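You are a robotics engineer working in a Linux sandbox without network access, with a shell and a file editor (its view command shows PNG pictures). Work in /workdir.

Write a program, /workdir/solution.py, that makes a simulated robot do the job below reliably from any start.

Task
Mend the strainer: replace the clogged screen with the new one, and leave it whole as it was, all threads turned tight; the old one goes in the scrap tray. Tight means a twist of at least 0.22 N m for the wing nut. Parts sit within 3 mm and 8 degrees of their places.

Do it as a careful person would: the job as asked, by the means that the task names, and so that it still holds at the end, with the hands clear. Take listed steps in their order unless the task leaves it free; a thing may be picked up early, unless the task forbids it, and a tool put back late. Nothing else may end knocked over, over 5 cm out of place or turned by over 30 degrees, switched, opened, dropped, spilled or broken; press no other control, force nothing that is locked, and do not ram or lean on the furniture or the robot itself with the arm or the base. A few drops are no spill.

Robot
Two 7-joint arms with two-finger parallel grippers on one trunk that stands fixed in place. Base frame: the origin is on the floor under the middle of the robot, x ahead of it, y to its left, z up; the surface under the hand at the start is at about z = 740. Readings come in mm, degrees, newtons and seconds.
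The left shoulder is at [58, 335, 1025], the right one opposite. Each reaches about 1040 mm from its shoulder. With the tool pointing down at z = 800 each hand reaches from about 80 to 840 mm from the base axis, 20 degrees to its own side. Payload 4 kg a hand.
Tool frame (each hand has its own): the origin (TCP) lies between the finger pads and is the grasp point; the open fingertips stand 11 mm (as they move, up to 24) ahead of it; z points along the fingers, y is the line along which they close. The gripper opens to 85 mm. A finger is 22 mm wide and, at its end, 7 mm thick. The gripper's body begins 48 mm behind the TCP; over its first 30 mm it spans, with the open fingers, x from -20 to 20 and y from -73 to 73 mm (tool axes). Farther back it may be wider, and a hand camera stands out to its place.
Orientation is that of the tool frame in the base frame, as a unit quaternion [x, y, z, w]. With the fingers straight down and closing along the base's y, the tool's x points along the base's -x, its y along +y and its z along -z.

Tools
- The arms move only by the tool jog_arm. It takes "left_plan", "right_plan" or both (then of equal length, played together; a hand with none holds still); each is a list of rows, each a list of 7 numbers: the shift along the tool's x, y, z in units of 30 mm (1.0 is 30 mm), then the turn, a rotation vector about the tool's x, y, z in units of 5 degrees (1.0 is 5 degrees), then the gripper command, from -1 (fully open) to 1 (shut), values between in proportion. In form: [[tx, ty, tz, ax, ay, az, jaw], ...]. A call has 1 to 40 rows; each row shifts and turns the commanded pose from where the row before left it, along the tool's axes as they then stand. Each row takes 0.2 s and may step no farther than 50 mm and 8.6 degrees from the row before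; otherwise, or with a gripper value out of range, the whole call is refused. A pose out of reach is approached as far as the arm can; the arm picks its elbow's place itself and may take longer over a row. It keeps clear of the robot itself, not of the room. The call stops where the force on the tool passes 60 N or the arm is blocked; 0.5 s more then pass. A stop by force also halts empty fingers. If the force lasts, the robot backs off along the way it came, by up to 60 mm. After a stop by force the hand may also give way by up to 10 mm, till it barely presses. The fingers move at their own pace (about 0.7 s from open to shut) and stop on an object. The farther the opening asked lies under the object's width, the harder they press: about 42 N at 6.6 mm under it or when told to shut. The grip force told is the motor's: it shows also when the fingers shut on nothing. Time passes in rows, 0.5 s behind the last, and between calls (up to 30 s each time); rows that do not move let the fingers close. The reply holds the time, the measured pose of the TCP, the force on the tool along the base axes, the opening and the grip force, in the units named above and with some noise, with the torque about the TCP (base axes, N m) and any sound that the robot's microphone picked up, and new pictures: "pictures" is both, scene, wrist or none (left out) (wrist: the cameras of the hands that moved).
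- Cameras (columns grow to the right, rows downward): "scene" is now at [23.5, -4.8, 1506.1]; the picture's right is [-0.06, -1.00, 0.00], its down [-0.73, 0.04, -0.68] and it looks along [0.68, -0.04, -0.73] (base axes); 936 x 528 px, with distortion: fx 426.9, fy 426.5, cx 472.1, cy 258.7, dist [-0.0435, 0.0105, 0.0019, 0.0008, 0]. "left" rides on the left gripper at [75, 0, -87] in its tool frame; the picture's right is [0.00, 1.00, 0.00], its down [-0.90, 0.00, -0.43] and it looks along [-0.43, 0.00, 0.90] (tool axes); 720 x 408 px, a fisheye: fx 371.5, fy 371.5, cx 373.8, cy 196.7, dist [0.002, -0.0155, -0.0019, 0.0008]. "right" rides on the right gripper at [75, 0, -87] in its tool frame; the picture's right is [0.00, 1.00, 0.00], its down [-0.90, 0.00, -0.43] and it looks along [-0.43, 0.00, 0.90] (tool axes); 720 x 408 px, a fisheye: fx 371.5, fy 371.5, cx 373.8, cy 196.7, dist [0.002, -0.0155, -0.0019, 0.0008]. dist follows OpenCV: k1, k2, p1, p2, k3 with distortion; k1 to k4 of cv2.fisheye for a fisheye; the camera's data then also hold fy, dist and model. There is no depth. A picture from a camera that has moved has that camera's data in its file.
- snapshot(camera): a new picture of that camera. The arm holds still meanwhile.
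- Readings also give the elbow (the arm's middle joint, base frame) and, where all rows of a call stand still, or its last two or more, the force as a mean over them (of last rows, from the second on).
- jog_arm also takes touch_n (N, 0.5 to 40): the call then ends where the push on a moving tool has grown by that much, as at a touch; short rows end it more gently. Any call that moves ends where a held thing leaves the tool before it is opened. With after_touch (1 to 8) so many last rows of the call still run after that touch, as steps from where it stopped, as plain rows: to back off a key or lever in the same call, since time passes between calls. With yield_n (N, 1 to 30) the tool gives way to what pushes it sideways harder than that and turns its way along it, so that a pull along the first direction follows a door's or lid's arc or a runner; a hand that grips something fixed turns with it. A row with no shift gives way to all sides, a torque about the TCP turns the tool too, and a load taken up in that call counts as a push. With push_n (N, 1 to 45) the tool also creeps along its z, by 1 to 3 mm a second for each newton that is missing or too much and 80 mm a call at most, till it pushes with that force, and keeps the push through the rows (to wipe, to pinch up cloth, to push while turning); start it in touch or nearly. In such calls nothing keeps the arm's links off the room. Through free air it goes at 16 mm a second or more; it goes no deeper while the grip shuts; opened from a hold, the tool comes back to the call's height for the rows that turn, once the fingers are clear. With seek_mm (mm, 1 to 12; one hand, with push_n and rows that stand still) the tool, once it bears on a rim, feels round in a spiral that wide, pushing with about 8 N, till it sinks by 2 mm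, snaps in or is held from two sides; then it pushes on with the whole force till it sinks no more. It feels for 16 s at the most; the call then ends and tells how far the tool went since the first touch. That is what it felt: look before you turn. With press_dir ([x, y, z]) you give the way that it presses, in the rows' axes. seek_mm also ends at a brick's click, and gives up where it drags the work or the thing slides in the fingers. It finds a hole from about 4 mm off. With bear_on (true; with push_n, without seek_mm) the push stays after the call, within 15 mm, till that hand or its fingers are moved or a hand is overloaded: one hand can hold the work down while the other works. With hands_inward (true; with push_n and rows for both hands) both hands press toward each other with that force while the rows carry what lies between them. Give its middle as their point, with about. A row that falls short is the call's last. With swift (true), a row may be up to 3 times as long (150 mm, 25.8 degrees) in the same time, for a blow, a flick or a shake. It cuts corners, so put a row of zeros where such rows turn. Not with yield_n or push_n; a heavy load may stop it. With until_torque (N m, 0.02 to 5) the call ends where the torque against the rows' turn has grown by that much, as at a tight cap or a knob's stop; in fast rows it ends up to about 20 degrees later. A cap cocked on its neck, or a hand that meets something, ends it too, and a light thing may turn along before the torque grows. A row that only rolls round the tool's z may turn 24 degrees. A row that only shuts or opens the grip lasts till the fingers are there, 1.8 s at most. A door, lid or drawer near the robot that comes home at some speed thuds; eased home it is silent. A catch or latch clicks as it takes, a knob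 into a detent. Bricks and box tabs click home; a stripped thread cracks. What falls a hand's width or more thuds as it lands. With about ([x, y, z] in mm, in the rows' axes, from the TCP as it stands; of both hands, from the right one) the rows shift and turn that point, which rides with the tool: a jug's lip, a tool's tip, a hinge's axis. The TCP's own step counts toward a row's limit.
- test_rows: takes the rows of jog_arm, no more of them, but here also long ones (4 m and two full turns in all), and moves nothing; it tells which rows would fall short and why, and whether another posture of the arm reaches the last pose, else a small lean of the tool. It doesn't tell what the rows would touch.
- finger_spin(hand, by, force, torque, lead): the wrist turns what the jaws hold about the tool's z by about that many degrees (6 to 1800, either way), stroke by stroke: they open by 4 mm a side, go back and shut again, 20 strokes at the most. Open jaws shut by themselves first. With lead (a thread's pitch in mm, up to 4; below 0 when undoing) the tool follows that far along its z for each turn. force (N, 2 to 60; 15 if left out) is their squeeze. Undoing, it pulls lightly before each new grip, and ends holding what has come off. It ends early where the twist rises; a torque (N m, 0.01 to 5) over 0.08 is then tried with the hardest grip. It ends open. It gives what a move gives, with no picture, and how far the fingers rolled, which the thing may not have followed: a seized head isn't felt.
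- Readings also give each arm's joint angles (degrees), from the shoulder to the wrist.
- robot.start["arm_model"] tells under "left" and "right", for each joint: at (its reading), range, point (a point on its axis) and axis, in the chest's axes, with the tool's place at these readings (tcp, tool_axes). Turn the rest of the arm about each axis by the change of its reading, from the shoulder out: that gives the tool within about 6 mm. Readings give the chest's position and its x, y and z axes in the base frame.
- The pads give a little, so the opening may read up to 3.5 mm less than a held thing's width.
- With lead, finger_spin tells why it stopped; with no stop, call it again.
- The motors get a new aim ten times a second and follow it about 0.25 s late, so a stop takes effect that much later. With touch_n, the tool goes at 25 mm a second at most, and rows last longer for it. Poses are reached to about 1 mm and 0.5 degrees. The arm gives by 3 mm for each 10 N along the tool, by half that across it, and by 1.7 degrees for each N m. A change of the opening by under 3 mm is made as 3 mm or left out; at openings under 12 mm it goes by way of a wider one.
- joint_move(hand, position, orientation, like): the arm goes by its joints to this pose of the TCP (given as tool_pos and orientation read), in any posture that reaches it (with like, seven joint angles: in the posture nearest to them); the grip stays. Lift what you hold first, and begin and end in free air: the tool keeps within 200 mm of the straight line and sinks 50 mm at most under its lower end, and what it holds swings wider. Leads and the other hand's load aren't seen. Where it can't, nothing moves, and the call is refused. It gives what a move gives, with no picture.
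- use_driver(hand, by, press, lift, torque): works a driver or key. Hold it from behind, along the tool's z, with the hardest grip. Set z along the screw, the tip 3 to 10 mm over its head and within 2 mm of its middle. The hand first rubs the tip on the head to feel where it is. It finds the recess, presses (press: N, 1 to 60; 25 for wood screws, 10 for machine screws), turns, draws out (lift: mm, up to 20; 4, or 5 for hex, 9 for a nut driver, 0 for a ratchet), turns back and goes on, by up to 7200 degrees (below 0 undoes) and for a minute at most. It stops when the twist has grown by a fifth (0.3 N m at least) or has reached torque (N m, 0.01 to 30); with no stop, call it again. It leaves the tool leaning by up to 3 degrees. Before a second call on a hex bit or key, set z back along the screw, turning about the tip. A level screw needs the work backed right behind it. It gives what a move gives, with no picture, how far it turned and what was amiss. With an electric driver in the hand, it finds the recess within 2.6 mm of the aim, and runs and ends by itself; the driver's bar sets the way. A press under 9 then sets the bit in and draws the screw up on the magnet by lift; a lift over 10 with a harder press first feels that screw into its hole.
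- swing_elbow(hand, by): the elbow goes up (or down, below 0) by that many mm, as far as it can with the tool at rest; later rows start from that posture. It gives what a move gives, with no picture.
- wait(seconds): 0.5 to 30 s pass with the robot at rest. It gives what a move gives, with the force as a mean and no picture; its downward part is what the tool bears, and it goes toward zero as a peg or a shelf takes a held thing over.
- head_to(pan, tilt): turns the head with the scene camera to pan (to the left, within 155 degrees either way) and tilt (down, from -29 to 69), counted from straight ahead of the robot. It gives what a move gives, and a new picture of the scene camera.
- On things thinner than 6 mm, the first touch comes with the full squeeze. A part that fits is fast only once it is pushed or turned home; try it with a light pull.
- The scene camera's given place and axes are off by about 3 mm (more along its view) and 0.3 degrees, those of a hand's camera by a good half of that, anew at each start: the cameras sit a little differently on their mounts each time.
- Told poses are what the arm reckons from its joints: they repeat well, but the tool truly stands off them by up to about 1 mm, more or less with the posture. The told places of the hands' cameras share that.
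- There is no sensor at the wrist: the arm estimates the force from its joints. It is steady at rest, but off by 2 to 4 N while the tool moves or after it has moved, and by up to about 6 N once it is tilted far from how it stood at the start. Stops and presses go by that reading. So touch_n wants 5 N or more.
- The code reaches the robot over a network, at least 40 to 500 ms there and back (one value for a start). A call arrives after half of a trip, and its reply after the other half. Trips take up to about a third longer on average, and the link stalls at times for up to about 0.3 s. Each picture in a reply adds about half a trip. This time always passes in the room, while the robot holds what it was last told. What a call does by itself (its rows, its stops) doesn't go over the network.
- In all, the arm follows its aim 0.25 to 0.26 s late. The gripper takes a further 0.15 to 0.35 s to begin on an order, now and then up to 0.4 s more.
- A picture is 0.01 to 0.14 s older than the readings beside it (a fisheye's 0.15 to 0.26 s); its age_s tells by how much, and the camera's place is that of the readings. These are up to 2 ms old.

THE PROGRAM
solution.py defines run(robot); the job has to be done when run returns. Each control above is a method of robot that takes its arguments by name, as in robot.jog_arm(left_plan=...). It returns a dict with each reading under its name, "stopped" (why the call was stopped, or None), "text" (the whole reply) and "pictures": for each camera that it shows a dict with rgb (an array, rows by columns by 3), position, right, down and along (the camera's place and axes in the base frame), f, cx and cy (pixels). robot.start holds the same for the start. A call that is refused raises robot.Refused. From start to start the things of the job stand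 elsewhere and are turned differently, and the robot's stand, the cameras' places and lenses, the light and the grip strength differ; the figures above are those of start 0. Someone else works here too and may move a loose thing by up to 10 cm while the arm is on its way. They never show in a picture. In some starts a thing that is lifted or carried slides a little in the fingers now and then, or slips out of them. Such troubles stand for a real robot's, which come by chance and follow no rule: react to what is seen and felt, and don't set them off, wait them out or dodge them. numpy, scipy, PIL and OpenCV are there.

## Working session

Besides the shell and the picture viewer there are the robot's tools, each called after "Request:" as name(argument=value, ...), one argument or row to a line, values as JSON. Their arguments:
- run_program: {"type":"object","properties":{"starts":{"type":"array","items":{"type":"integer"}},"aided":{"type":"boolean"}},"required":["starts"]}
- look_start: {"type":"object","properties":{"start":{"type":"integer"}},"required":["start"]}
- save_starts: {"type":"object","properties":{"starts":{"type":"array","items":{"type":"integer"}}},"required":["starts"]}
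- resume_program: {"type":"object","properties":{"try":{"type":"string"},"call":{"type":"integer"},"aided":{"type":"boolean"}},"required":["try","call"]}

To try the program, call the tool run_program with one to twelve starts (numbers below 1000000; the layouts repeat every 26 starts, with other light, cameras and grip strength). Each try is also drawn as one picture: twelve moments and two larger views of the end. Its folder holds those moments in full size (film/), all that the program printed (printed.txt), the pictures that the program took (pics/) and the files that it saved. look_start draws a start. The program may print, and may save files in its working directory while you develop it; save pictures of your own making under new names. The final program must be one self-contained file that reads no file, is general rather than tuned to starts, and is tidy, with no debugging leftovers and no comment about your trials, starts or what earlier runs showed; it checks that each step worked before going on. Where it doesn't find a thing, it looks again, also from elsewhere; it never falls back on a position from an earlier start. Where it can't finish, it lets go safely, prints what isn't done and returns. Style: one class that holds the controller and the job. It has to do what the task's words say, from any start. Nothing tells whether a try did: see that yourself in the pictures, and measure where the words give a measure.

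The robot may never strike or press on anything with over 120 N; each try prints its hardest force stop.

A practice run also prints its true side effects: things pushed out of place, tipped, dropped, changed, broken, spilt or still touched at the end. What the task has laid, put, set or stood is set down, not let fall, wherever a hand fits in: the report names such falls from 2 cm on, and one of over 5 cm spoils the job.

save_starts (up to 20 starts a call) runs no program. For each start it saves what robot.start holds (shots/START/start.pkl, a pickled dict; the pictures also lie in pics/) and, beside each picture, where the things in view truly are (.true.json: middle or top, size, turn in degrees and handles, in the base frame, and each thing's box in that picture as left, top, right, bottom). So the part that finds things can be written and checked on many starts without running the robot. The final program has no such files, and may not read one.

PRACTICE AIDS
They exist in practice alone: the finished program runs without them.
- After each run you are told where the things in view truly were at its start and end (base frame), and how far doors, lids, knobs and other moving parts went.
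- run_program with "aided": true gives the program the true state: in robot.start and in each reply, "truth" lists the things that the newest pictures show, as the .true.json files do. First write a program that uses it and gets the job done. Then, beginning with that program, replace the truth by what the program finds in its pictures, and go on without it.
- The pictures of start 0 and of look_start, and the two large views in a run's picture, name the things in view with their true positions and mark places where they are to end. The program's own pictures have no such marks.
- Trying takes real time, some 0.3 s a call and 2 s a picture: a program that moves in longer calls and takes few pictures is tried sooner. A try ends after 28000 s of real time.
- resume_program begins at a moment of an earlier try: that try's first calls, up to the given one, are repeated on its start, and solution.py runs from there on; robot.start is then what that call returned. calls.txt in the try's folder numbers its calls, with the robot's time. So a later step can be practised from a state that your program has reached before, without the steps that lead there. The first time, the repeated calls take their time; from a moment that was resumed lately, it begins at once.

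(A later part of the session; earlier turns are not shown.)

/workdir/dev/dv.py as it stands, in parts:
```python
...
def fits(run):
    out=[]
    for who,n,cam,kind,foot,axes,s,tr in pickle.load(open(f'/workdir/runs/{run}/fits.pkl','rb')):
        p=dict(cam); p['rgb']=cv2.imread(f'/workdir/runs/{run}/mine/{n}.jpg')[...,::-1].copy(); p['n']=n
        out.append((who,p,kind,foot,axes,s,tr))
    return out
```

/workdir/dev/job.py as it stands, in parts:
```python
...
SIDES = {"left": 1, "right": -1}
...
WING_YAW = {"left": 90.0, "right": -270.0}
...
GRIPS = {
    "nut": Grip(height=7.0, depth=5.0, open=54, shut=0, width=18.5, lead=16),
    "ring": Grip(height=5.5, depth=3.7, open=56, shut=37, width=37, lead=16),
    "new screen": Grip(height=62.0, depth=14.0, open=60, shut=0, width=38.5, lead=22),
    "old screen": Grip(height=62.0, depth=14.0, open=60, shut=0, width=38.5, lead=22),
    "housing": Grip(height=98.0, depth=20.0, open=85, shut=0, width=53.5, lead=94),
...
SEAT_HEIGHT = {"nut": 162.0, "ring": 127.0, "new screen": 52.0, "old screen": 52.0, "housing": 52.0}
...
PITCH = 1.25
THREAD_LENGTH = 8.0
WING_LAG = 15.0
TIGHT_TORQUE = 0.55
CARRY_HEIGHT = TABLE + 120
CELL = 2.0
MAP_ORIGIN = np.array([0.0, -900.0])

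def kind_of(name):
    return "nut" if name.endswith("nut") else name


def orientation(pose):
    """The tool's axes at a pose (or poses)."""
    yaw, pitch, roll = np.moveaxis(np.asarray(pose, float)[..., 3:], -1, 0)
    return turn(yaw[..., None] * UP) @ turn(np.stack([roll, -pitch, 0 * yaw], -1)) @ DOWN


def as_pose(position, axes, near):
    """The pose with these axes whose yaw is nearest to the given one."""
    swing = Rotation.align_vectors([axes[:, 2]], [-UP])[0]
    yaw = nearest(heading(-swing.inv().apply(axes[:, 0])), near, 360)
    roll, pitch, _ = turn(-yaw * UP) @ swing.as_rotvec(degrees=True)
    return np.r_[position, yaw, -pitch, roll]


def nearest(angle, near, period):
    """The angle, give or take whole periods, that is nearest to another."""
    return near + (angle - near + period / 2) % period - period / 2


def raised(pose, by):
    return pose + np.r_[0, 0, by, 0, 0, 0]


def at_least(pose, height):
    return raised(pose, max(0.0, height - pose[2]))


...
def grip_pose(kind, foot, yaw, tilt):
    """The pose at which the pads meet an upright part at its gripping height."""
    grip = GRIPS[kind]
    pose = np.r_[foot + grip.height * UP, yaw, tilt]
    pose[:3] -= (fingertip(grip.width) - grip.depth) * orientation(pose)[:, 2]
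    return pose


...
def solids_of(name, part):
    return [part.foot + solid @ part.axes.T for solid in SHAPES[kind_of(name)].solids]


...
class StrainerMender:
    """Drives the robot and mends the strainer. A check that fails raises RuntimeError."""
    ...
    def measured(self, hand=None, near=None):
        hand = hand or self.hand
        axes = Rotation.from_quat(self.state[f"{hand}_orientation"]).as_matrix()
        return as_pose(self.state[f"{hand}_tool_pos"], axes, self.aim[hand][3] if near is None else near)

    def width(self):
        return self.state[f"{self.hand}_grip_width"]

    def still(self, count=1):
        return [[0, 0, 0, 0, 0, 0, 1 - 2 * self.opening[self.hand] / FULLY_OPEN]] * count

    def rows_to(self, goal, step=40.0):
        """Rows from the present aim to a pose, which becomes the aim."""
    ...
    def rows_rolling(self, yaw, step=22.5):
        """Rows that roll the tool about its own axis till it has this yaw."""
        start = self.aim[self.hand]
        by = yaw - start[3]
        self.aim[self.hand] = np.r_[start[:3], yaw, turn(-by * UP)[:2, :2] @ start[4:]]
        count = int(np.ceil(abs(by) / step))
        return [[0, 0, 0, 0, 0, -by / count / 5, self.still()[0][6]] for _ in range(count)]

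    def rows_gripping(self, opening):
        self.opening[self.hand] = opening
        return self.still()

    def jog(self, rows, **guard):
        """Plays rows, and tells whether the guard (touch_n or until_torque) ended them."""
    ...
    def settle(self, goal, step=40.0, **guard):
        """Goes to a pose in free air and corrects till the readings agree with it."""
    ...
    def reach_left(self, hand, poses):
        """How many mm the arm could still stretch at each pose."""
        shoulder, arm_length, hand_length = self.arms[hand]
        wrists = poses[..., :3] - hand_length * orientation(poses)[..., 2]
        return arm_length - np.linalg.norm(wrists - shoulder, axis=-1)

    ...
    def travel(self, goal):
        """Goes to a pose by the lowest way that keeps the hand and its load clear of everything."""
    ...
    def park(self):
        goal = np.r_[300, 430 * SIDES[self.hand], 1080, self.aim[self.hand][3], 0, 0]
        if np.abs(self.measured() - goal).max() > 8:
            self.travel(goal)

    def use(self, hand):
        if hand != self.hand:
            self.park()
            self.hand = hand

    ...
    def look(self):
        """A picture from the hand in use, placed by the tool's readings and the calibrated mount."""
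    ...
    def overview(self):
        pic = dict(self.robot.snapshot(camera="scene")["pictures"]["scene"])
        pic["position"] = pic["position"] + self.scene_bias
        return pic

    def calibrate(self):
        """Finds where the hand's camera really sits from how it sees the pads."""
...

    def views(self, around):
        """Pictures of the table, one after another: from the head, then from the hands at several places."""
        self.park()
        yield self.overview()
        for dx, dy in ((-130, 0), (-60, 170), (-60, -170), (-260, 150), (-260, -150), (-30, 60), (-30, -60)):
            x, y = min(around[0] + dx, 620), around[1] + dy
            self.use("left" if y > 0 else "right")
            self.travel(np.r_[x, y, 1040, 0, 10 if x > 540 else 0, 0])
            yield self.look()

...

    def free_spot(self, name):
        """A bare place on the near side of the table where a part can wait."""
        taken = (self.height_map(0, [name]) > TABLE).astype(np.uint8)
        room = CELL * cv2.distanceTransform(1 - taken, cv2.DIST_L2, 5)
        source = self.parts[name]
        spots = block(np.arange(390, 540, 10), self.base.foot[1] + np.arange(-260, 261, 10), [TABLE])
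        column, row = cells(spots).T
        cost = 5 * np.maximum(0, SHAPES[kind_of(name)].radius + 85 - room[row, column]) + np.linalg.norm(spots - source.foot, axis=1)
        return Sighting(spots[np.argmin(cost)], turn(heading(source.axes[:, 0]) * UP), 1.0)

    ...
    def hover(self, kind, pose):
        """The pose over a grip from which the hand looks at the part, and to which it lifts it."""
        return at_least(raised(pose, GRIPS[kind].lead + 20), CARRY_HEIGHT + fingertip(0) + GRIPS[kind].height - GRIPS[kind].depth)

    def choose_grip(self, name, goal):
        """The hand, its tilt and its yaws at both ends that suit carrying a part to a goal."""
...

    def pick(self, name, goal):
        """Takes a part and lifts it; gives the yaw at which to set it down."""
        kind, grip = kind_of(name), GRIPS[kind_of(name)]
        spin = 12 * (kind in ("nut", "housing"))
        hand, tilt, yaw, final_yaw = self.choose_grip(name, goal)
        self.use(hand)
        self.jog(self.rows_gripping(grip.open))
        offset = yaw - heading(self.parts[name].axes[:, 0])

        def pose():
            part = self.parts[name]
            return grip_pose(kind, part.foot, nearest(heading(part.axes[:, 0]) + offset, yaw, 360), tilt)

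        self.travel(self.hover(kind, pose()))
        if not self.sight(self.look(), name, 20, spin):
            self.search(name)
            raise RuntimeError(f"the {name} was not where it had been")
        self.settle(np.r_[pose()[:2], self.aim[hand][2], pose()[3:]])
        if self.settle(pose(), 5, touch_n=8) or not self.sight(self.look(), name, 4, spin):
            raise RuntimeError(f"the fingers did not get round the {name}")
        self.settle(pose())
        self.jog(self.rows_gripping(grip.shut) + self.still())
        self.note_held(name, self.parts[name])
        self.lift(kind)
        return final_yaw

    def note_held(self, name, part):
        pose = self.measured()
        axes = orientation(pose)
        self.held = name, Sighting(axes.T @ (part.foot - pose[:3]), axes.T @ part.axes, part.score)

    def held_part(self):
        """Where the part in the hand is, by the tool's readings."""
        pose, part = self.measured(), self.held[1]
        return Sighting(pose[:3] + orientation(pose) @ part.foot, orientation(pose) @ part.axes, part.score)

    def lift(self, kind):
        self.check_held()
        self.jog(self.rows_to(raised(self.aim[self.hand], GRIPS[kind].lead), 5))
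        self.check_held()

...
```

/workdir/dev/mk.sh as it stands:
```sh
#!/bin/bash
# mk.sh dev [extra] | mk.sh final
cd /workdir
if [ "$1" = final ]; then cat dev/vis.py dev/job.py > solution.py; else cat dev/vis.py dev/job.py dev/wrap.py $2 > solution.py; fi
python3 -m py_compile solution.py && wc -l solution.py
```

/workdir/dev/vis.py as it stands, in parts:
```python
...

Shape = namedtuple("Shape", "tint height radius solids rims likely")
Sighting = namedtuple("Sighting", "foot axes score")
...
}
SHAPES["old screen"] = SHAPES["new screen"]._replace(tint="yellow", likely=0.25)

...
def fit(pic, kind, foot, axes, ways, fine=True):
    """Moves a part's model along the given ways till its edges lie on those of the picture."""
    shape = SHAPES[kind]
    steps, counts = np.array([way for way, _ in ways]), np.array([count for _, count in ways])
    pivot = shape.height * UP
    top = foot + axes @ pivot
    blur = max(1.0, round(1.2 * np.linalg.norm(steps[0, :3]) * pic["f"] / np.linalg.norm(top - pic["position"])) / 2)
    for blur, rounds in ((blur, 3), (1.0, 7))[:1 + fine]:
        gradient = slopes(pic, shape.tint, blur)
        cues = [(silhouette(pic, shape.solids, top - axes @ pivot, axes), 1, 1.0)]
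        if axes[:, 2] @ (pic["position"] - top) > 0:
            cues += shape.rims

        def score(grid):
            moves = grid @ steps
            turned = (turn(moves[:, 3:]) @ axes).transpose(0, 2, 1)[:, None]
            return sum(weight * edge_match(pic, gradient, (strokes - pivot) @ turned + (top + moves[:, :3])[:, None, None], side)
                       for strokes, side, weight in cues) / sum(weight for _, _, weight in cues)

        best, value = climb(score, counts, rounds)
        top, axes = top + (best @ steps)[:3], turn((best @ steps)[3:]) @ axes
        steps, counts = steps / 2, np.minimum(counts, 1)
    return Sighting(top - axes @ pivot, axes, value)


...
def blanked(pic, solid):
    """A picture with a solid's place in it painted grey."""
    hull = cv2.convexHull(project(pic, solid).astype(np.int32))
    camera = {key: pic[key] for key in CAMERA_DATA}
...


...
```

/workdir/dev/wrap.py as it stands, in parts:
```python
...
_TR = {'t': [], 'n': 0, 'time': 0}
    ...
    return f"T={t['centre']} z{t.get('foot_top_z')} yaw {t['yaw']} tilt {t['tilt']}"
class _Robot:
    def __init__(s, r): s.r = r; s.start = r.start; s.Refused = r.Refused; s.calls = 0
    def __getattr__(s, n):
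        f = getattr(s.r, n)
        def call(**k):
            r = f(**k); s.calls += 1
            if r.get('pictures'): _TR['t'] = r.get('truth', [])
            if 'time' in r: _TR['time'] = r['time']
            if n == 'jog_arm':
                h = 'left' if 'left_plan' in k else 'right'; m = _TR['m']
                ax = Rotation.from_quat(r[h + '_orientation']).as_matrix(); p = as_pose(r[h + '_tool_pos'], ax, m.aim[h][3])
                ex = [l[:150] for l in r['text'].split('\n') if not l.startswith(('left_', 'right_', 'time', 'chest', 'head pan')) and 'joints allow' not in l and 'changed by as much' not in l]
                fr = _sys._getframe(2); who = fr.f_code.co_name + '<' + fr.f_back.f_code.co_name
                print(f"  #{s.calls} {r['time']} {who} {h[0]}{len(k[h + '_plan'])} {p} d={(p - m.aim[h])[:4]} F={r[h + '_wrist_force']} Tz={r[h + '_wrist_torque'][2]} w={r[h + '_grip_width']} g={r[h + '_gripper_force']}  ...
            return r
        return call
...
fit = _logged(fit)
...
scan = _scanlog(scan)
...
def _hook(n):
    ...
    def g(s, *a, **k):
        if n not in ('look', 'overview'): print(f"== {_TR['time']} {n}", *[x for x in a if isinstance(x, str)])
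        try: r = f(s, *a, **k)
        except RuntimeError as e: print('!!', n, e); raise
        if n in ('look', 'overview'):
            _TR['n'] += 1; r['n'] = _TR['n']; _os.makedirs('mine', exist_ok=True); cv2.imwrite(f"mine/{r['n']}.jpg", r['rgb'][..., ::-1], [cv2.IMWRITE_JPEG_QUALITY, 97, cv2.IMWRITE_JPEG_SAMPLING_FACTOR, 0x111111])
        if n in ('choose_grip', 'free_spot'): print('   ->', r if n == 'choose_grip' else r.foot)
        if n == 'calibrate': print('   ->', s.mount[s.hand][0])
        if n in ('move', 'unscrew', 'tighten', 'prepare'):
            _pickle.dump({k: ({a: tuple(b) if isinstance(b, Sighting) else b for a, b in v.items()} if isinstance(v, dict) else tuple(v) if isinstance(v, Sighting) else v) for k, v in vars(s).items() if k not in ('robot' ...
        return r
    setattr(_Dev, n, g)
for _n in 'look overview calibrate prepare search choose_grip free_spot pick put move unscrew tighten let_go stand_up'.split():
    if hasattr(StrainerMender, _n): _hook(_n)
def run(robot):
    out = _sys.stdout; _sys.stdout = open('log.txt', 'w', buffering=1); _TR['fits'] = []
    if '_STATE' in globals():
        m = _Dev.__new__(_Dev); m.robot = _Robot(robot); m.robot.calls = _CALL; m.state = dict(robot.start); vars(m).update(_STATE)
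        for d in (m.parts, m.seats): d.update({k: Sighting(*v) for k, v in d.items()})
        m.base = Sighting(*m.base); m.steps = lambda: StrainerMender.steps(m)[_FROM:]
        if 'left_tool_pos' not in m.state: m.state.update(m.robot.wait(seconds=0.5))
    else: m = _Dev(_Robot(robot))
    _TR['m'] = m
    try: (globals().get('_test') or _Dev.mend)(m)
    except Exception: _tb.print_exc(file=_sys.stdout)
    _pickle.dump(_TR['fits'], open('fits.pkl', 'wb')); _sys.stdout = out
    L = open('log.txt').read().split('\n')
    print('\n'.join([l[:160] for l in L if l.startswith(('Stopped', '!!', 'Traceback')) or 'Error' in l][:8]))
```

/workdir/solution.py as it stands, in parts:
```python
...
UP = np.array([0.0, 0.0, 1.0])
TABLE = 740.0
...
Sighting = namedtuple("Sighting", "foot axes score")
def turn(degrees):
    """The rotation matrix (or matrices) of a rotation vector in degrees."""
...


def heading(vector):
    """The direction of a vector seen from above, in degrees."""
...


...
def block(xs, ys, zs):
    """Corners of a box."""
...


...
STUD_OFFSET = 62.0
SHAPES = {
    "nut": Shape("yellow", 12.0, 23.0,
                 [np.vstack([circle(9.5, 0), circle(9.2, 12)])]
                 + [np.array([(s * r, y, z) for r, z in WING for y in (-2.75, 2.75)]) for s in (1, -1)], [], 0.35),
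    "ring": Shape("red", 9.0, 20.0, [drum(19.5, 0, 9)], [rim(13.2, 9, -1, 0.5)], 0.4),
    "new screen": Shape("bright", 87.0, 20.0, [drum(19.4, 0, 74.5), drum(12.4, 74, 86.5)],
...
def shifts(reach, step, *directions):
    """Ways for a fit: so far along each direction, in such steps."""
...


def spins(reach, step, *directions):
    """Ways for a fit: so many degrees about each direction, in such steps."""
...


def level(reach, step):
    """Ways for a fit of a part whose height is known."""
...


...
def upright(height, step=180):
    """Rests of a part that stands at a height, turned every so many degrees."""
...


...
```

```bash
cd /workdir; python3 - <<'EOF'
s=open('dev/job.py').read()
head=s[:s.index('    def views(self, around):')]
body='''    def views(self, around, first):
        """Pictures of the table, one after another: from the head and from the hands at several places."""
        for offset in VIEWPOINTS[first:] + VIEWPOINTS[:first]:
            if offset is None:
                self.park()
                yield self.overview()
            else:
                x, y = np.clip(around[:2] + offset, (300, -420), (620, 420))
                self.use("left" if y > 0 else "right")
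                self.travel(np.r_[x, y, 1040, 0, 10 if x > 540 else 0, 0])
                yield self.look()

    def without_yellow(self, pic):
        """The picture with the known yellow things painted out, so that they aren't taken for another."""
        for name, part in self.parts.items():
            if SHAPES[kind_of(name)].tint == "yellow":
                solid = np.vstack(solids_of(name, part))
                pic = blanked(pic, (solid[:, None] + block(*[(-8, 8)] * 3)).reshape(-1, 3))
        return pic

    def sight(self, pic, name, reach, spin=0, margin=0.0):
        """Fits a part near where it is thought to be, and notes what is found."""
        part, kind = self.parts[name], kind_of(name)
        seen = fit(pic, kind, part.foot, part.axes, level(reach, max(reach / 10, 1)) + spins(spin, 4, UP))
        if seen.score < SHAPES[kind].likely + margin:
            return None
        self.parts[name] = seen
        return seen

    def sight_seated(self, pic, name):
        """Sees how high a part is over its seat and how it is turned, and notes what is found."""
        seat, kind = self.seats[name], kind_of(name)
        half = min(GRIPS[kind].lead, 48) / 2
        seen = fit(pic, kind, seat.foot + half * UP, seat.axes,
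                   shifts(half + 2, 1, UP) + shifts(1, 1, pic["right"]) + spins({"nut": 90, "housing": 6}.get(kind, 0), 6, UP))
        if seen.score < SHAPES[kind].likely:
            return None
        self.parts[name] = seen
        return seen

    def find_strainer(self):
        """Finds two nuts a stud spacing apart, then measures each from near."""
        for pic in self.views(np.mean(WORK_AREA, 1), 0):
            nuts = scan(self.without_yellow(pic), "nut", upright(TABLE + SEAT_HEIGHT["nut"], 30), WORK_AREA)
            pairs = [pair for pair in itertools.combinations(nuts, 2)
                     if abs(np.linalg.norm(pair[0].foot - pair[1].foot) - 2 * STUD_OFFSET) < 7 and pair[1].score > 0.45]
            if pairs:
                left, right = sorted(max(pairs, key=lambda pair: pair[1].score), key=lambda nut: -nut.foot[1])
                known = dict(self.parts)
                self.note_strainer(left, right)
                if self.measure_nut("right nut") and self.measure_nut("left nut"):
                    self.note_strainer(self.parts["left nut"], self.parts["right nut"])
                    if pic["model"] != "fisheye":
                        self.scene_bias = np.r_[(self.base.foot - (left.foot + right.foot) / 2)[:2], 0]
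                    return
                self.parts = known
        raise RuntimeError("the strainer was not found")

    def note_strainer(self, left, right):
        foot = np.r_[(left.foot + right.foot)[:2] / 2, TABLE]
        self.base = Sighting(foot, turn(heading(left.foot - right.foot) * UP), 1.0)
        self.seats = {name: self.base._replace(foot=foot + SEAT_HEIGHT[name] * UP)
                      for name in ("housing", "ring", "old screen", "new screen")}
        self.seats.update({"left nut": left, "right nut": right})
        self.parts.update({name: seat for name, seat in self.seats.items() if name != "new screen"})

    def measure_nut(self, name):
        """Looks at a seated nut from well above it, then from just above it."""
        for above, reach, spin in ((75, 30, 24), (38, 5, 12)):
            self.nut_hands[name] = max(SIDES, key=lambda hand: self.reach_left(hand, np.r_[self.parts[name].foot, 0, 0, 0]))
            self.use(self.nut_hands[name])
            self.jog(self.rows_gripping(GRIPS["nut"].open))
            pose = grip_pose("nut", self.parts[name].foot + above * UP, WING_YAW[self.hand], (0, 0))
            self.travel(self.leaned(pose, pose[2] + 10))
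            if not self.sight(self.look(), name, reach, spin, SURE):
                return False
        return True

    def leaned(self, pose, height):
        """An upright pose, leaned just enough for the arm to reach that height over it."""
        outward = turn(-pose[3] * UP)[:2, :2] @ (pose[:2] - self.arms[self.hand][0][:2])
        for lean in np.arange(0, 25, 0.2):
            tilt = lean * outward / np.linalg.norm(outward)
            if self.reach_left(self.hand, np.r_[pose[:2], height, pose[3], tilt]) > 5:
                break
        return np.r_[pose[:4], tilt]

    def search(self, name, first=0):
        """Finds a part anew, on its seat under the hand or anywhere on the table."""
        kind = kind_of(name)
        last = self.parts.pop(name, None)
        here = self.measured()[:3]
        if name in self.seats and np.linalg.norm((here - self.seats[name].foot)[:2]) < 40:
            if self.sight_seated(self.look(), name):
                return
        rests = upright(TABLE, {"nut": 30, "housing": 15, "tray": 20}.get(kind, 180))
        for pic in self.views(last.foot if last else np.mean(WORK_AREA, 1), first):
            for seen in scan(self.without_yellow(pic) if SHAPES[kind].tint == "yellow" else pic, kind, rests, WORK_AREA):
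                taken = any(np.linalg.norm((seen.foot - part.foot)[:2]) < 30 for part in self.parts.values())
                if seen.score > FOUND and not taken:
                    self.parts[name] = seen
                    return
        raise RuntimeError(f"the {name} was not found")

    def on_strainer(self, name):
        return self.parts[name].foot[2] > TABLE + 40

    def rise_over_seat(self, name):
        return self.parts[name].foot[2] - self.seats[name].foot[2]

    # Picking and placing

'''
a=s.index('    def free_spot(self, name):'); b=s.index('    def pick(self, name, goal):')
body+=s[a:b]
body+='''    def pick(self, name, goal):
        """Takes a part and lifts it; gives the yaw at which to set it down."""
        kind, grip = kind_of(name), GRIPS[kind_of(name)]
        spin = 12 * (kind in ("nut", "housing"))
        hand, tilt, yaw, final_yaw = self.choose_grip(name, goal)
        self.use(hand)
        self.jog(self.rows_gripping(grip.open))
        offset = yaw - heading(self.parts[name].axes[:, 0])

        def pose():
            part = self.parts[name]
            return grip_pose(kind, part.foot, nearest(heading(part.axes[:, 0]) + offset, yaw, 360), tilt)

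        self.travel(self.hover(kind, pose()))
        if not self.sight(self.look(), name, 5 if self.on_strainer(name) else 20, spin, SURE):
            raise RuntimeError("it is not where it was")
        self.jog(self.rows_to(np.r_[pose()[:2], self.aim[hand][2], pose()[3:]]) + self.still())
        if self.settle(pose(), 5, touch_n=8) or not self.sight(self.look(), name, 4, spin):
            raise RuntimeError("the fingers did not get round it")
        self.settle(pose())
        self.jog(self.rows_gripping(grip.shut) + self.still())
        self.note_held(name, self.parts[name])
        self.lift()
        return final_yaw

    def note_held(self, name, part):
        pose = self.measured()
        axes = orientation(pose)
        self.held = name, Sighting(axes.T @ (part.foot - pose[:3]), axes.T @ part.axes, part.score)

    def held_part(self):
        """Where the part in the hand is, by the tool's readings."""
        pose, part = self.measured(), self.held[1]
        return Sighting(pose[:3] + orientation(pose) @ part.foot, orientation(pose) @ part.axes, part.score)

    def holding(self):
        return bool(self.held) and abs(self.width() - GRIPS[kind_of(self.held[0])].width) < 3.5

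    def check_held(self):
        if not self.holding():
            raise RuntimeError("it is not in the fingers")

    def lift(self):
        self.check_held()
        self.jog(self.rows_to(raised(self.aim[self.hand], GRIPS[kind_of(self.held[0])].lead), 5))
        self.check_held()

    def measure_held(self, pic):
        """Sees how far the part has slid in the fingers."""
        name, part = self.held[0], self.held_part()
        kind = kind_of(name)
        closing = orientation(self.measured())[:, 1]
        seen = fit(pic, kind, part.foot, part.axes,
                   shifts(10, 1, UP) + shifts(1, 1, closing) + spins(6 * (kind in ("nut", "housing")), 2, part.axes[:, 2]))
        if seen.score < SHAPES[kind].likely:
            raise RuntimeError("it is not seen in the fingers")
        self.note_held(name, seen)

    def placing_pose(self, goal, square):
        """The pose that stands the held part upright on a goal; if square, also turned as the goal is."""
        pose, part = self.measured(), self.held_part()
        change = Rotation.align_vectors([UP], [part.axes[:, 2]])[0].as_matrix()
        if square:
            change = turn(nearest(heading(goal.axes[:, 0]) - heading(part.axes[:, 0]), 0, 180) * UP) @ change
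        return as_pose(goal.foot - change @ (part.foot - pose[:3]), change @ orientation(pose), pose[3])

    def bring(self, goal, yaw):
        """Carries the held part to just over a goal."""
        kind = kind_of(self.held[0])
        pose = np.r_[self.aim[self.hand][:3], yaw, self.aim[self.hand][4:]]
        pose[:3] = goal.foot - orientation(pose) @ self.held[1].foot
        self.travel(self.hover(kind, pose))
        self.check_held()

    def lower(self, pose, stages):
        """Lowers the held part by touch, by way of these heights; tells how far over the pose it ended."""
        kind = kind_of(self.held[0])
        touch = 8 if kind == "housing" else 5
        self.jog(self.rows_to(np.r_[pose[:2], self.aim[self.hand][2], pose[3:]]) + self.still())
        if not any(self.settle(raised(pose, above), 5, touch_n=touch) for above in stages):
            self.jog(self.rows_to(raised(pose, -0.5 if kind == "ring" else -6), 2) + self.still(), touch_n=touch)
        return self.measured()[2] - pose[2]

    def release(self, height):
        """Opens the fingers, and gives a picture of the part from a little higher."""
        name, part = self.held[0], self.held_part()
        self.parts[name] = Sighting(np.r_[part.foot[:2], height], turn(heading(part.axes[:, 0]) * UP), part.score)
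        self.held = None
        self.jog(self.rows_gripping(GRIPS[kind_of(name)].open) + self.still() + self.rows_to(raised(self.aim[self.hand], 30), 10)
                 + self.still())
        return self.look()

    def set_down(self, goal):
        """Stands the held part on the table or in the tray, and sees that it stands."""
        name = self.held[0]
        pose = self.placing_pose(goal, False)
        if self.lower(pose, [10]) > 14 and self.lower(pose, [10]) > 14:
            raise RuntimeError("something is in its way")
        if not self.sight(self.release(goal.foot[2]), name, 6, 8 * (kind_of(name) in ("nut", "housing"))):
            raise RuntimeError("it is not seen where it was set down")

    def insert(self, goal):
        """Lowers the held part onto its seat, feeling round if it lands high, and sees that it sits."""
        name = self.held[0]
        kind, lead = kind_of(name), GRIPS[kind_of(name)].lead
        height = self.aim[self.hand][2]
        for nudge in NUDGES:
            pic = self.look()
            self.measure_held(pic)
            if kind == "ring" and self.sight(pic, "new screen", 3):
                goal = goal._replace(foot=np.r_[self.parts["new screen"].foot[:2], goal.foot[2]])
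            pose = self.placing_pose(goal, kind == "housing") + np.r_[nudge, 0, 0, 0, 0]
            if self.lower(pose, [lead, 48] if lead > 48 else [lead]) < 5:
                break
            self.jog(self.rows_to(at_least(self.aim[self.hand], height), 5) + self.still())
            self.check_held()
        else:
            raise RuntimeError("it does not go down onto its seat")
        seen = self.sight_seated(self.release(goal.foot[2]), name)
        if not seen or seen.foot[2] > goal.foot[2] + 3:
            raise RuntimeError("it is not seen on its seat")

    def let_go(self):
        """Leaves the hand empty and clear, setting down what it still holds."""
        if self.holding():
            try:
                spot = self.free_spot(self.held[0])
                self.bring(spot, self.aim[self.hand][3])
                self.set_down(spot)
            except RuntimeError:
                if self.holding():
                    self.lower(self.placing_pose(self.held_part()._replace(foot=np.r_[self.held_part().foot[:2], TABLE]), False), [10])
        opening = GRIPS[kind_of(self.held[0])].open if self.held else GRIPS["nut"].open
        self.held = None
        self.jog(self.rows_gripping(max(self.opening[self.hand], opening)))
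        self.jog(self.rows_to(raised(self.aim[self.hand], 30 if self.aim[self.hand][2] < 950 else 0), 10) + self.still())

    # The wing nuts

    def stud_pose(self, name, yaw, foot=None):
        """The grip on a nut that is on its stud, with the lean that this stud needs."""
        seat = self.seats[name].foot
        tilt = self.leaned(np.r_[seat, yaw, 0, 0], seat[2] + 60)[4:]
        return grip_pose("nut", seat if foot is None else foot, yaw, tilt)

    def reach_nut(self, name, yaw):
        """Brings the open fingers down round a nut on its stud, and sees it there."""
        self.use(self.nut_hands[name])
        self.jog(self.rows_gripping(GRIPS["nut"].open))
        pose = self.stud_pose(name, yaw, self.parts[name].foot)
        self.travel(at_least(pose, self.seats[name].foot[2] + 58))
        if self.settle(pose, 5, touch_n=8):
            raise RuntimeError("the fingers did not get round it")
        return self.read_nut(name)

    def read_nut(self, name):
        if not self.sight_seated(self.look(), name):
            raise RuntimeError("it is not seen on its stud")
        return self.parts[name]

    def grip_nut(self, name, yaw):
        """Rolls the open fingers to a yaw and centres them on the nut; gives the rows that grip it."""
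        self.jog(self.rows_rolling(yaw))
        self.settle(self.stud_pose(name, yaw, self.parts[name].foot))
        return self.rows_gripping(GRIPS["nut"].shut)

    def unscrew(self, name):
        """Turns a nut up by half turns till a light pull lifts it."""
        home = WING_YAW[self.nut_hands[name]]
        nut = self.reach_nut(name, home + WING_LAG)
        for _ in range(MAX_STROKES):
            wings = nearest(heading(nut.axes[:, 0]), home + 20, 180)
            self.jog(self.grip_nut(name, wings + WING_LAG) + self.rows_rolling(home + 180 + WING_LAG) + self.still())
            before, stroke_end = self.measured(), self.aim[self.hand]
            rise = min(self.rise_over_seat(name) + PITCH * (home + 180 - wings) / 360, THREAD_LENGTH)
            self.note_held(name, Sighting(self.seats[name].foot + rise * UP, turn(home * UP), nut.score))
            self.jog(self.rows_to(raised(stroke_end, 4)) + self.still())
            if self.measured()[2] - before[2] > 1:
                self.lift()
                return
            self.held = None
            self.jog(self.rows_to(stroke_end) + self.still() + self.rows_gripping(GRIPS["nut"].open)
                     + self.rows_rolling(home + WING_LAG) + self.still())
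            nut = self.read_nut(name)
        raise RuntimeError("it does not come off")

    def tighten(self, name):
        """Turns a nut down by half turns till it is seated and its wings push back."""
        home = WING_YAW[self.nut_hands[name]]
        nut = self.reach_nut(name, home - WING_LAG)
        for stroke in range(MAX_STROKES):
            wings = nearest(heading(nut.axes[:, 0]), home + 120, 180)
            rise = self.rise_over_seat(name)
            if stroke > 6 and rise > THREAD_LENGTH - 1:
                self.set_aside(name)
                raise RuntimeError("it does not take the thread")
            self.jog(self.grip_nut(name, wings - WING_LAG) + self.rows_to(raised(self.aim[self.hand], -1.2 * (rise > 2)))
                     + self.rows_rolling(wings - WING_LAG - 8))
            stopped = self.jog(self.rows_rolling(home - WING_LAG, 22.5 if rise > 2.5 else 8), until_torque=TIGHT_TORQUE)
            stop_yaw = self.measured()[3]
            self.jog(self.rows_gripping(GRIPS["nut"].open) + self.rows_rolling(home - WING_LAG) + self.still())
            nut = self.read_nut(name)
            wings_bore = nearest(heading(nut.axes[:, 0]) - stop_yaw, 20, 180) > WING_LAG + 7
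            if stopped and wings_bore and self.rise_over_seat(name) < 2:
                return
        raise RuntimeError("it does not turn tight")

    # The job

    def prepare(self):
        for hand in ("right", "left"):
            self.hand = hand
            self.calibrate()
            self.park()
        self.state.update(self.robot.head_to(pan=3, tilt=52))
        self.search("tray")
        self.find_strainer()
        self.search("tray")
        self.search("new screen")

    def set_aside(self, name):
        if self.on_strainer(name):
            spot = self.free_spot(name)
            if kind_of(name) == "nut":
                self.unscrew(name)
                self.bring(spot, WING_YAW[self.hand] + WING_LAG)
            else:
                self.bring(spot, self.pick(name, spot))
            self.set_down(spot)

    def scrap(self, name):
        def floor():
            return self.parts["tray"]._replace(foot=self.parts["tray"].foot + 4 * UP)

        if "tray" not in self.parts:
            self.search("tray")
        self.bring(floor(), self.pick(name, floor()))
        if not self.sight(self.look(), "tray", 20, 8):
            del self.parts["tray"]
            raise RuntimeError("the tray is not where it was")
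        self.set_down(floor())

    def install(self, name, rise=0.0):
        if not self.on_strainer(name) or self.rise_over_seat(name) > rise + 3:
            goal = self.seats[name]._replace(foot=self.seats[name].foot + rise * UP)
            self.bring(goal, self.pick(name, goal))
            self.insert(goal)

    def fasten(self, name):
        self.install(name, THREAD_LENGTH)
        self.tighten(name)

    def persist(self, action, name):
        """Does a step with a part; after any trouble it lets go, finds the part again and starts over."""
        for attempt in range(ATTEMPTS):
            try:
                if attempt:
                    self.search(name, attempt // 2)
                return action(name)
            except RuntimeError as trouble:
                print(f"Trouble with the {name}: {trouble}.")
                self.let_go()
        raise RuntimeError(f"the {name} could not be handled")

    def steps(self):
        return [("set aside", self.set_aside, name) for name in NUTS + ("housing", "ring")] \\
            + [("scrap", self.scrap, "old screen")] \\
            + [("fit", self.install, name) for name in ("new screen", "ring", "housing")] \\
            + [(words, self.fasten, name) for words in ("screw on", "retighten") for name in NUTS]

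    def mend(self):
        steps = self.steps()
        try:
            if not self.base:
                self.prepare()
            while steps:
                self.persist(*steps[0][1:])
                del steps[0]
        except (RuntimeError, self.robot.Refused) as trouble:
            print(f"Stopped: {trouble}. Not done: {', '.join(f'{words} the {name}' for words, _, name in steps)}.")
        self.park()


def run(robot):
    StrainerMender(robot).mend()
'''
head=head.replace('''CELL = 2.0
''','''WORK_AREA = ((330, 830), (-520, 520))
VIEWPOINTS = [None, (-110, 0), (-60, 170), (-60, -170), (-260, 150), (-260, -150), (-20, 60), (-20, -60)]
FOUND = 0.5
SURE = 0.12
NUDGES = [(0, 0), (0, 0), (1.5, 0), (-1.5, 0), (0, 1.5), (0, -1.5)]
ATTEMPTS = 7
MAX_STROKES = 24
NUTS = ("left nut", "right nut")
CELL = 2.0
''')
s=head+body
s=s.replace('''        return at_least(raised(pose, GRIPS[kind].lead + 20), CARRY''','''        return at_least(raised(pose, GRIPS[kind].lead + (8 if kind == "nut" else 20)), CARRY''')
open('dev/job.py','w').write(s)

w=open('dev/wrap.py').read()
w=w.replace("'look overview calibrate prepare search choose_grip free_spot pick put move unscrew tighten let_go stand_up'","'look overview calibrate prepare search choose_grip free_spot pick bring set_down insert persist unscrew tighten let_go stand_up'")
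w=w.replace("if n in ('move', 'unscrew', 'tighten', 'prepare'):","if n in ('persist', 'prepare'):\n            print('STATE', s.robot.calls)")
w=w.replace("*[x for x in a if isinstance(x, str)])","*[x if isinstance(x, str) else x.__name__ for x in a if isinstance(x, str) or callable(x)])")
w=w.replace("""            if r.get('pictures'): _TR['t'] = r.get('truth', [])
""","""            if r.get('pictures'): _TR['t'] = r.get('truth', []); _watch(s.calls)
""")
w=w.replace("class _Robot:","""def _watch(call):
    W = _TR.setdefault('w', {})
    for n in {t['name'] for t in _TR['t']}:
        now = [t for t in _TR['t'] if t['name'] == n and 'centre' in t]; old = W.setdefault(n, [])
        for t in now:
            v = np.r_[t['centre'], t['tilt']]
            if not any(np.linalg.norm(v[:2] - o[:2]) < 4 and abs(v[2] - o[2]) < 10 and abs(v[3] - o[3]) < 6 for o in old[-3:] if n == 'wing nut' or o is old[-1]):
                print(f"AT #{call} {n} {t['centre']} yaw {t['yaw']} tilt {t['tilt']}"); old.append(v)
class _Robot:""")
w=w.replace("l.startswith(('Stopped', '!!', 'Traceback'))","l.startswith(('Stopped', 'Trouble', 'Traceback'))").replace("l[:160]","l[:110]").replace("[:8]))","[:5]))")
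open('dev/wrap.py','w').write(w)
EOF
dev/mk.sh dev; python3 -m pyflakes solution.py 2>/dev/null | head
```

```text
1048 solution.py
```

```bash
cd /workdir; sed -i 's/wings = nearest(heading(nut.axes\[:, 0\]), home + 20, 180)/wings = nearest(heading(nut.axes[:, 0]), home + 60, 180)/' dev/job.py
python3 - <<'EOF'
s=open('dev/vis.py').read()
s=s.replace('"tint height radius solids rims likely")','"tint height radius solids rims likely side", defaults=[1])')
s=s.replace("axes), 1, 1.0)]","axes), shape.side, 1.0)]")
open('dev/vis.py','w').write(s)
EOF
cat > dev/t_o.py <<'EOF'
from dv import *; import vis; from vis import *
F=[f for f in fits('018_start18') if f[2]=='old screen'][:9]+[f for f in fits('019_start18') if f[2]=='old screen'][-1:]
for tn in('yellow','bright'):
  for side in(1,0,-1):
    SHAPES['old screen']=SHAPES['old screen']._replace(tint=tn,side=side)
    print(tn,side,*[f'{fit(p,kind,foot,axes,level(4,1)).score:.2f}/{max(fit(p,kind,foot+d,axes,level(20,2)).score for d in np.array([(60,0,0),(0,60,0),(-60,0,0),(0,-60,0)])):.2f}' for who,p,kind,foot,axes,s,tr in F])
for i in(2,7,9):
    p=F[i][1]; r=fit(p,'tray',np.array([734,-326,740.]),turn(90*UP),level(20,2)+spins(8,4,UP)); print(r.foot,r.score,[round(fit(p,'tray',np.array([734,-326,740.])+d,turn(90*UP),level(20,2)+spins(8,4,UP)).score,2) for d in np.array([(60,0,0),(0,60,0),(-60,0,0),(0,-60,0)])])
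EOF
python3 dev/t_o.py
```

```text
yellow 1 0.48/0.11 0.37/0.04 0.11/0.16 0.28/0.10 0.47/0.11 0.51/0.14 0.36/0.12 0.16/0.13 0.31/0.11 0.17/0.18
yellow 0 0.47/0.14 0.36/0.05 0.27/0.14 0.27/0.12 0.45/0.09 0.49/0.14 0.35/0.12 0.26/0.13 0.29/0.11 0.44/0.20
yellow -1 0.22/0.15 0.12/0.05 0.23/0.10 0.08/0.13 0.19/0.11 0.20/0.14 0.06/0.12 0.15/0.08 0.05/0.12 0.46/0.18
bright 1 0.38/0.20 0.32/0.15 0.39/0.22 0.44/0.21 0.52/0.15 0.56/0.22 0.47/0.13 0.38/0.16 0.40/0.11 0.51/0.19
bright 0 0.59/0.22 0.56/0.17 0.48/0.24 0.49/0.22 0.57/0.15 0.56/0.23 0.52/0.13 0.56/0.14 0.44/0.11 0.57/0.21
bright -1 0.62/0.21 0.58/0.13 0.42/0.24 0.37/0.21 0.40/0.15 0.34/0.23 0.35/0.13 0.48/0.15 0.24/0.14 0.43/0.18
[ 729.24 -319.    740.  ] 0.626477116901807 [0.14, 0.38, 0.12, 0.24]
[ 728.93 -321.    740.  ] 0.7771246907881122 [0.22, 0.31, 0.3, 0.27]
[ 729.65 -319.4   740.  ] 0.6688959060558813 [0.17, 0.29, 0.22, 0.17]
```

```bash
cd /workdir; sed -i 's/_replace(tint="yellow", likely=0.25)/_replace(side=0)/' dev/vis.py; grep -n '_replace(side' dev/vis.py; dev/mk.sh dev
```

```text
73:SHAPES["old screen"] = SHAPES["new screen"]._replace(side=0)
1048 solution.py
```

Request:
run_program(
  starts=[100,101,102,103,104,105,106,107,108,109,110,111],
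  aided=true,
)

```text
start 100: the program ran to its end; ended at 1160 s after 538 calls; force stops 0; side effects: none; picture: runs/021_start100/film.png
truly, at the start (base frame, mm): new screen middle [741.0, 102.0, 783.0], turned -164.0 degrees; strainer housing middle [630.0, -10.0, 847.0], turned -90.0 degrees; wing nut middle [630.0, 52.0, 914.0], turned -90.0 degrees; wing nut middle [630.0, -72.0, 914.0], turned -90.0 degrees; scrap tray top [680.0, -270.0, 744.0], turned -90.0 degrees
truly, at the end (base frame, mm): strainer housing middle [631.0, -10.0, 847.0], turned -90.0 degrees; wing nut middle [630.0, 52.0, 914.0], turned 39.0 degrees; wing nut middle [630.0, -72.0, 914.0], turned -121.0 degrees; clogged screen middle [680.0, -271.0, 787.0], turned -90.0 degrees; scrap tray top [680.0, -270.0, 744.0], turned -90.0 degrees

start 101: the program ran to its end; ended at 1069 s after 531 calls; force stops 0; side effects: none; picture: runs/021_start101/film.png
truly, at the start (base frame, mm): new screen middle [763.0, 140.0, 783.0], turned -61.0 degrees; strainer housing middle [680.0, 240.0, 847.0], turned -90.0 degrees; wing nut middle [680.0, 302.0, 914.0], turned -90.0 degrees; wing nut middle [680.0, 178.0, 914.0], turned -90.0 degrees; scrap tray top [730.0, -20.0, 744.0], turned -90.0 degrees; scrap tray middle [730.0, -20.0, 757.0], turned -90.0 degrees
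truly, at the end (base frame, mm): strainer housing middle [681.0, 240.0, 847.0], turned -90.0 degrees; wing nut middle [680.0, 302.0, 914.0], turned -120.0 degrees; wing nut middle [680.0, 178.0, 914.0], turned -123.0 degrees; clogged screen middle [730.0, -20.0, 787.0], turned -90.0 degrees; scrap tray top [730.0, -20.0, 744.0], turned -90.0 degrees

start 102: the program ran to its end; ended at 1031 s after 546 calls; force stops 0; side effects: none; picture: runs/021_start102/film.png
truly, at the start (base frame, mm): new screen middle [642.0, 323.0, 783.0], turned -91.0 degrees; strainer housing middle [680.0, 140.0, 847.0], turned -90.0 degrees; wing nut middle [680.0, 202.0, 914.0], turned -90.0 degrees; wing nut middle [680.0, 78.0, 914.0], turned -90.0 degrees; scrap tray top [730.0, -120.0, 744.0], turned -90.0 degrees
truly, at the end (base frame, mm): strainer housing middle [681.0, 140.0, 847.0], turned -90.0 degrees; wing nut middle [680.0, 202.0, 914.0], turned -121.0 degrees; wing nut middle [680.0, 78.0, 914.0], turned -129.0 degrees; clogged screen middle [731.0, -121.0, 787.0], turned -90.0 degrees; scrap tray top [730.0, -120.0, 744.0], turned -90.0 degrees

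start 103: the program ran to its end; ended at 1017 s after 538 calls; force stops 0; side effects: none; picture: runs/021_start103/film.png
truly, at the start (base frame, mm): new screen middle [518.0, 64.0, 783.0], turned -42.0 degrees; strainer housing middle [630.0, -10.0, 847.0], turned -90.0 degrees; wing nut middle [630.0, 52.0, 914.0], turned -90.0 degrees; wing nut middle [630.0, -72.0, 914.0], turned -90.0 degrees; scrap tray top [680.0, -270.0, 744.0], turned -90.0 degrees
truly, at the end (base frame, mm): strainer housing middle [630.0, -11.0, 847.0], turned -90.0 degrees; wing nut middle [630.0, 52.0, 914.0], turned -120.0 degrees; wing nut middle [630.0, -72.0, 914.0], turned -124.0 degrees; clogged screen middle [680.0, -270.0, 787.0], turned -90.0 degrees; scrap tray top [680.0, -270.0, 744.0], turned -90.0 degrees

start 104: the program ran to its end; ended at 868 s after 383 calls; force stops 0; side effects: none; picture: runs/021_start104/film.png
truly, at the start (base frame, mm): new screen middle [575.0, 32.0, 783.0], turned 59.0 degrees; strainer housing middle [680.0, 40.0, 847.0], turned -90.0 degrees; wing nut middle [680.0, 102.0, 914.0], turned -90.0 degrees; wing nut middle [680.0, -22.0, 914.0], turned -90.0 degrees; scrap tray top [730.0, -220.0, 744.0], turned -90.0 degrees
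truly, at the end (base frame, mm): strainer housing middle [680.0, 40.0, 847.0], turned -90.0 degrees; wing nut middle [717.0, 360.0, 748.0], turned 106.0 degrees; wing nut middle [530.0, -90.0, 752.0], turned -91.0 degrees; clogged screen middle [729.0, -219.0, 787.0], turned -89.0 degrees; scrap tray top [730.0, -220.0, 744.0], turned -90.0 degrees
Trouble with the left nut: stopped in row 13 (left hand): the held thing left the tool; the commanded pose is 
Trouble with the left nut: it is not where it was.
Trouble with the left nut: it is not where it was.
Trouble with the left nut: it is not where it was.
Trouble with the left nut: it is not where it was.

start 105: the program ran to its end; ended at 942 s after 478 calls; force stops 0; side effects: none; picture: runs/021_start105/film.png
truly, at the start (base frame, mm): new screen middle [502.0, 215.0, 783.0], turned 39.0 degrees; strainer housing middle [630.0, -10.0, 847.0], turned -90.0 degrees; wing nut middle [630.0, 52.0, 914.0], turned -90.0 degrees; wing nut middle [630.0, -72.0, 914.0], turned -90.0 degrees; scrap tray top [684.0, -151.0, 744.0], turned -163.0 degrees; scrap tray middle [684.0, -151.0, 757.0], turned -163.0 degrees
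truly, at the end (base frame, mm): strainer housing middle [630.0, -11.0, 847.0], turned -90.0 degrees; wing nut middle [630.0, 52.0, 914.0], turned -119.0 degrees; wing nut middle [349.0, 58.0, 748.0], turned 8.0 degrees; clogged screen middle [684.0, -151.0, 787.0], turned -90.0 degrees; scrap tray top [684.0, -151.0, 744.0], turned -163.0 degrees
Trouble with the right nut: stopped in row 27 (right hand): the held thing left the tool; the commanded pose i
Trouble with the right nut: it is not where it was.
Trouble with the right nut: it is not where it was.
Trouble with the right nut: it is not where it was.
Trouble with the right nut: it is not where it was.

start 106: the program ran to its end; ended at 1113 s after 480 calls; force stops 0; side effects: none; picture: runs/021_start106/film.png
truly, at the start (base frame, mm): new screen middle [509.0, 27.0, 783.0], turned -159.0 degrees; strainer housing middle [630.0, -10.0, 847.0], turned -90.0 degrees; wing nut middle [630.0, 52.0, 914.0], turned -90.0 degrees; wing nut middle [630.0, -72.0, 914.0], turned -90.0 degrees; scrap tray top [680.0, -270.0, 744.0], turned -90.0 degrees
truly, at the end (base frame, mm): strainer housing middle [630.0, -11.0, 847.0], turned -90.0 degrees; wing nut middle [630.0, 52.0, 914.0], turned 68.0 degrees; wing nut middle [567.0, -112.0, 752.0], turned -85.0 degrees; clogged screen middle [679.0, -271.0, 787.0], turned -90.0 degrees; scrap tray top [680.0, -270.0, 744.0], turned -90.0 degrees
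Trouble with the housing: it is not seen in the fingers.
Trouble with the right nut: the fingers did not get round it.
Trouble with the right nut: no grip reaches the right nut.
Trouble with the right nut: no grip reaches the right nut.
Trouble with the right nut: no grip reaches the right nut.

start 107: the program ran to its end; ended at 2279 s after 362 calls; force stops 0; side effects: none; picture: runs/021_start107/film.png
truly, at the start (base frame, mm): new screen middle [755.0, 168.0, 783.0], turned -163.0 degrees; strainer housing middle [680.0, 40.0, 847.0], turned -90.0 degrees; wing nut middle [680.0, 102.0, 914.0], turned -90.0 degrees; wing nut middle [680.0, -22.0, 914.0], turned -90.0 degrees; scrap tray top [641.0, -110.0, 744.0], turned -39.0 degrees
truly, at the end (base frame, mm): new screen middle [755.0, 168.0, 783.0], turned -163.0 degrees; screen gasket middle [680.0, 40.0, 871.0], turned -90.0 degrees; strainer housing middle [609.0, 285.0, 766.0], turned -158.0 degrees; wing nut middle [530.0, 109.0, 752.0], turned -91.0 degrees; wing nut middle [479.0, -11.0, 752.0], turned -90.0 degrees; clogged screen middle [680.0, 40.0, 835.0], turned -90.0 degrees; scrap tray top [641.0, -110.0, 744.0], turned -39.0 degrees
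Trouble with the housing: stopped in row 24 (left hand): the held thing left the tool; the commanded pose is n
Trouble with the housing: the housing was not found.
Trouble with the housing: the housing was not found.
Trouble with the housing: the housing was not found.
Trouble with the housing: the housing was not found.

start 108: the program ran to its end; ended at 1038 s after 533 calls; force stops 0; side effects: none; picture: runs/021_start108/film.png
truly, at the start (base frame, mm): new screen middle [529.0, 127.0, 783.0], turned -125.0 degrees; strainer housing middle [630.0, -10.0, 847.0], turned -90.0 degrees; wing nut middle [630.0, 52.0, 914.0], turned -90.0 degrees; wing nut middle [630.0, -72.0, 914.0], turned -90.0 degrees; scrap tray top [680.0, -270.0, 744.0], turned -90.0 degrees
truly, at the end (base frame, mm): strainer housing middle [630.0, -10.0, 847.0], turned -90.0 degrees; wing nut middle [630.0, 52.0, 914.0], turned -114.0 degrees; wing nut middle [630.0, -72.0, 914.0], turned -120.0 degrees; clogged screen middle [679.0, -270.0, 787.0], turned -91.0 degrees; scrap tray top [680.0, -270.0, 744.0], turned -90.0 degrees

start 109: the program ran to its end; ended at 1104 s after 542 calls; force stops 0; side effects: none; picture: runs/021_start109/film.png
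truly, at the start (base frame, mm): new screen middle [684.0, 169.0, 783.0], turned 168.0 degrees; strainer housing middle [630.0, 40.0, 847.0], turned -90.0 degrees; wing nut middle [630.0, 102.0, 914.0], turned -90.0 degrees; wing nut middle [630.0, -22.0, 914.0], turned -90.0 degrees; scrap tray top [680.0, -220.0, 744.0], turned -90.0 degrees
truly, at the end (base frame, mm): strainer housing middle [630.0, 40.0, 847.0], turned -90.0 degrees; wing nut middle [630.0, 102.0, 914.0], turned 58.0 degrees; wing nut middle [630.0, -22.0, 914.0], turned -122.0 degrees; clogged screen middle [679.0, -219.0, 787.0], turned -89.0 degrees; scrap tray top [680.0, -220.0, 744.0], turned -90.0 degrees
Trouble with the left nut: the fingers did not get round it.

start 110: the program ran to its end; ended at 1138 s after 530 calls; force stops 0; side effects: none; picture: runs/021_start110/film.png
truly, at the start (base frame, mm): new screen middle [782.0, 306.0, 783.0], turned -125.0 degrees; strainer housing middle [680.0, 90.0, 847.0], turned -90.0 degrees; wing nut middle [680.0, 152.0, 914.0], turned -90.0 degrees; wing nut middle [680.0, 28.0, 914.0], turned -90.0 degrees; scrap tray top [730.0, -170.0, 744.0], turned -90.0 degrees
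truly, at the end (base frame, mm): strainer housing middle [680.0, 89.0, 847.0], turned -90.0 degrees; wing nut middle [680.0, 152.0, 914.0], turned -120.0 degrees; wing nut middle [680.0, 28.0, 914.0], turned -122.0 degrees; clogged screen middle [729.0, -171.0, 787.0], turned -90.0 degrees; scrap tray top [730.0, -170.0, 744.0], turned -90.0 degrees

start 111: the program ran to its end; ended at 1062 s after 510 calls; force stops 0; side effects: none; picture: runs/021_start111/film.png
truly, at the start (base frame, mm): new screen middle [677.0, 262.0, 783.0], turned 170.0 degrees; strainer housing middle [630.0, 90.0, 847.0], turned -90.0 degrees; wing nut middle [630.0, 152.0, 914.0], turned -90.0 degrees; wing nut middle [630.0, 28.0, 914.0], turned -90.0 degrees; scrap tray top [680.0, -170.0, 744.0], turned -90.0 degrees
truly, at the end (base frame, mm): strainer housing middle [630.0, 90.0, 847.0], turned -90.0 degrees; wing nut middle [630.0, 152.0, 914.0], turned 63.0 degrees; wing nut middle [630.0, 28.0, 914.0], turned -123.0 degrees; clogged screen middle [680.0, -171.0, 787.0], turned -90.0 degrees; scrap tray top [680.0, -170.0, 744.0], turned -90.0 degrees
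```

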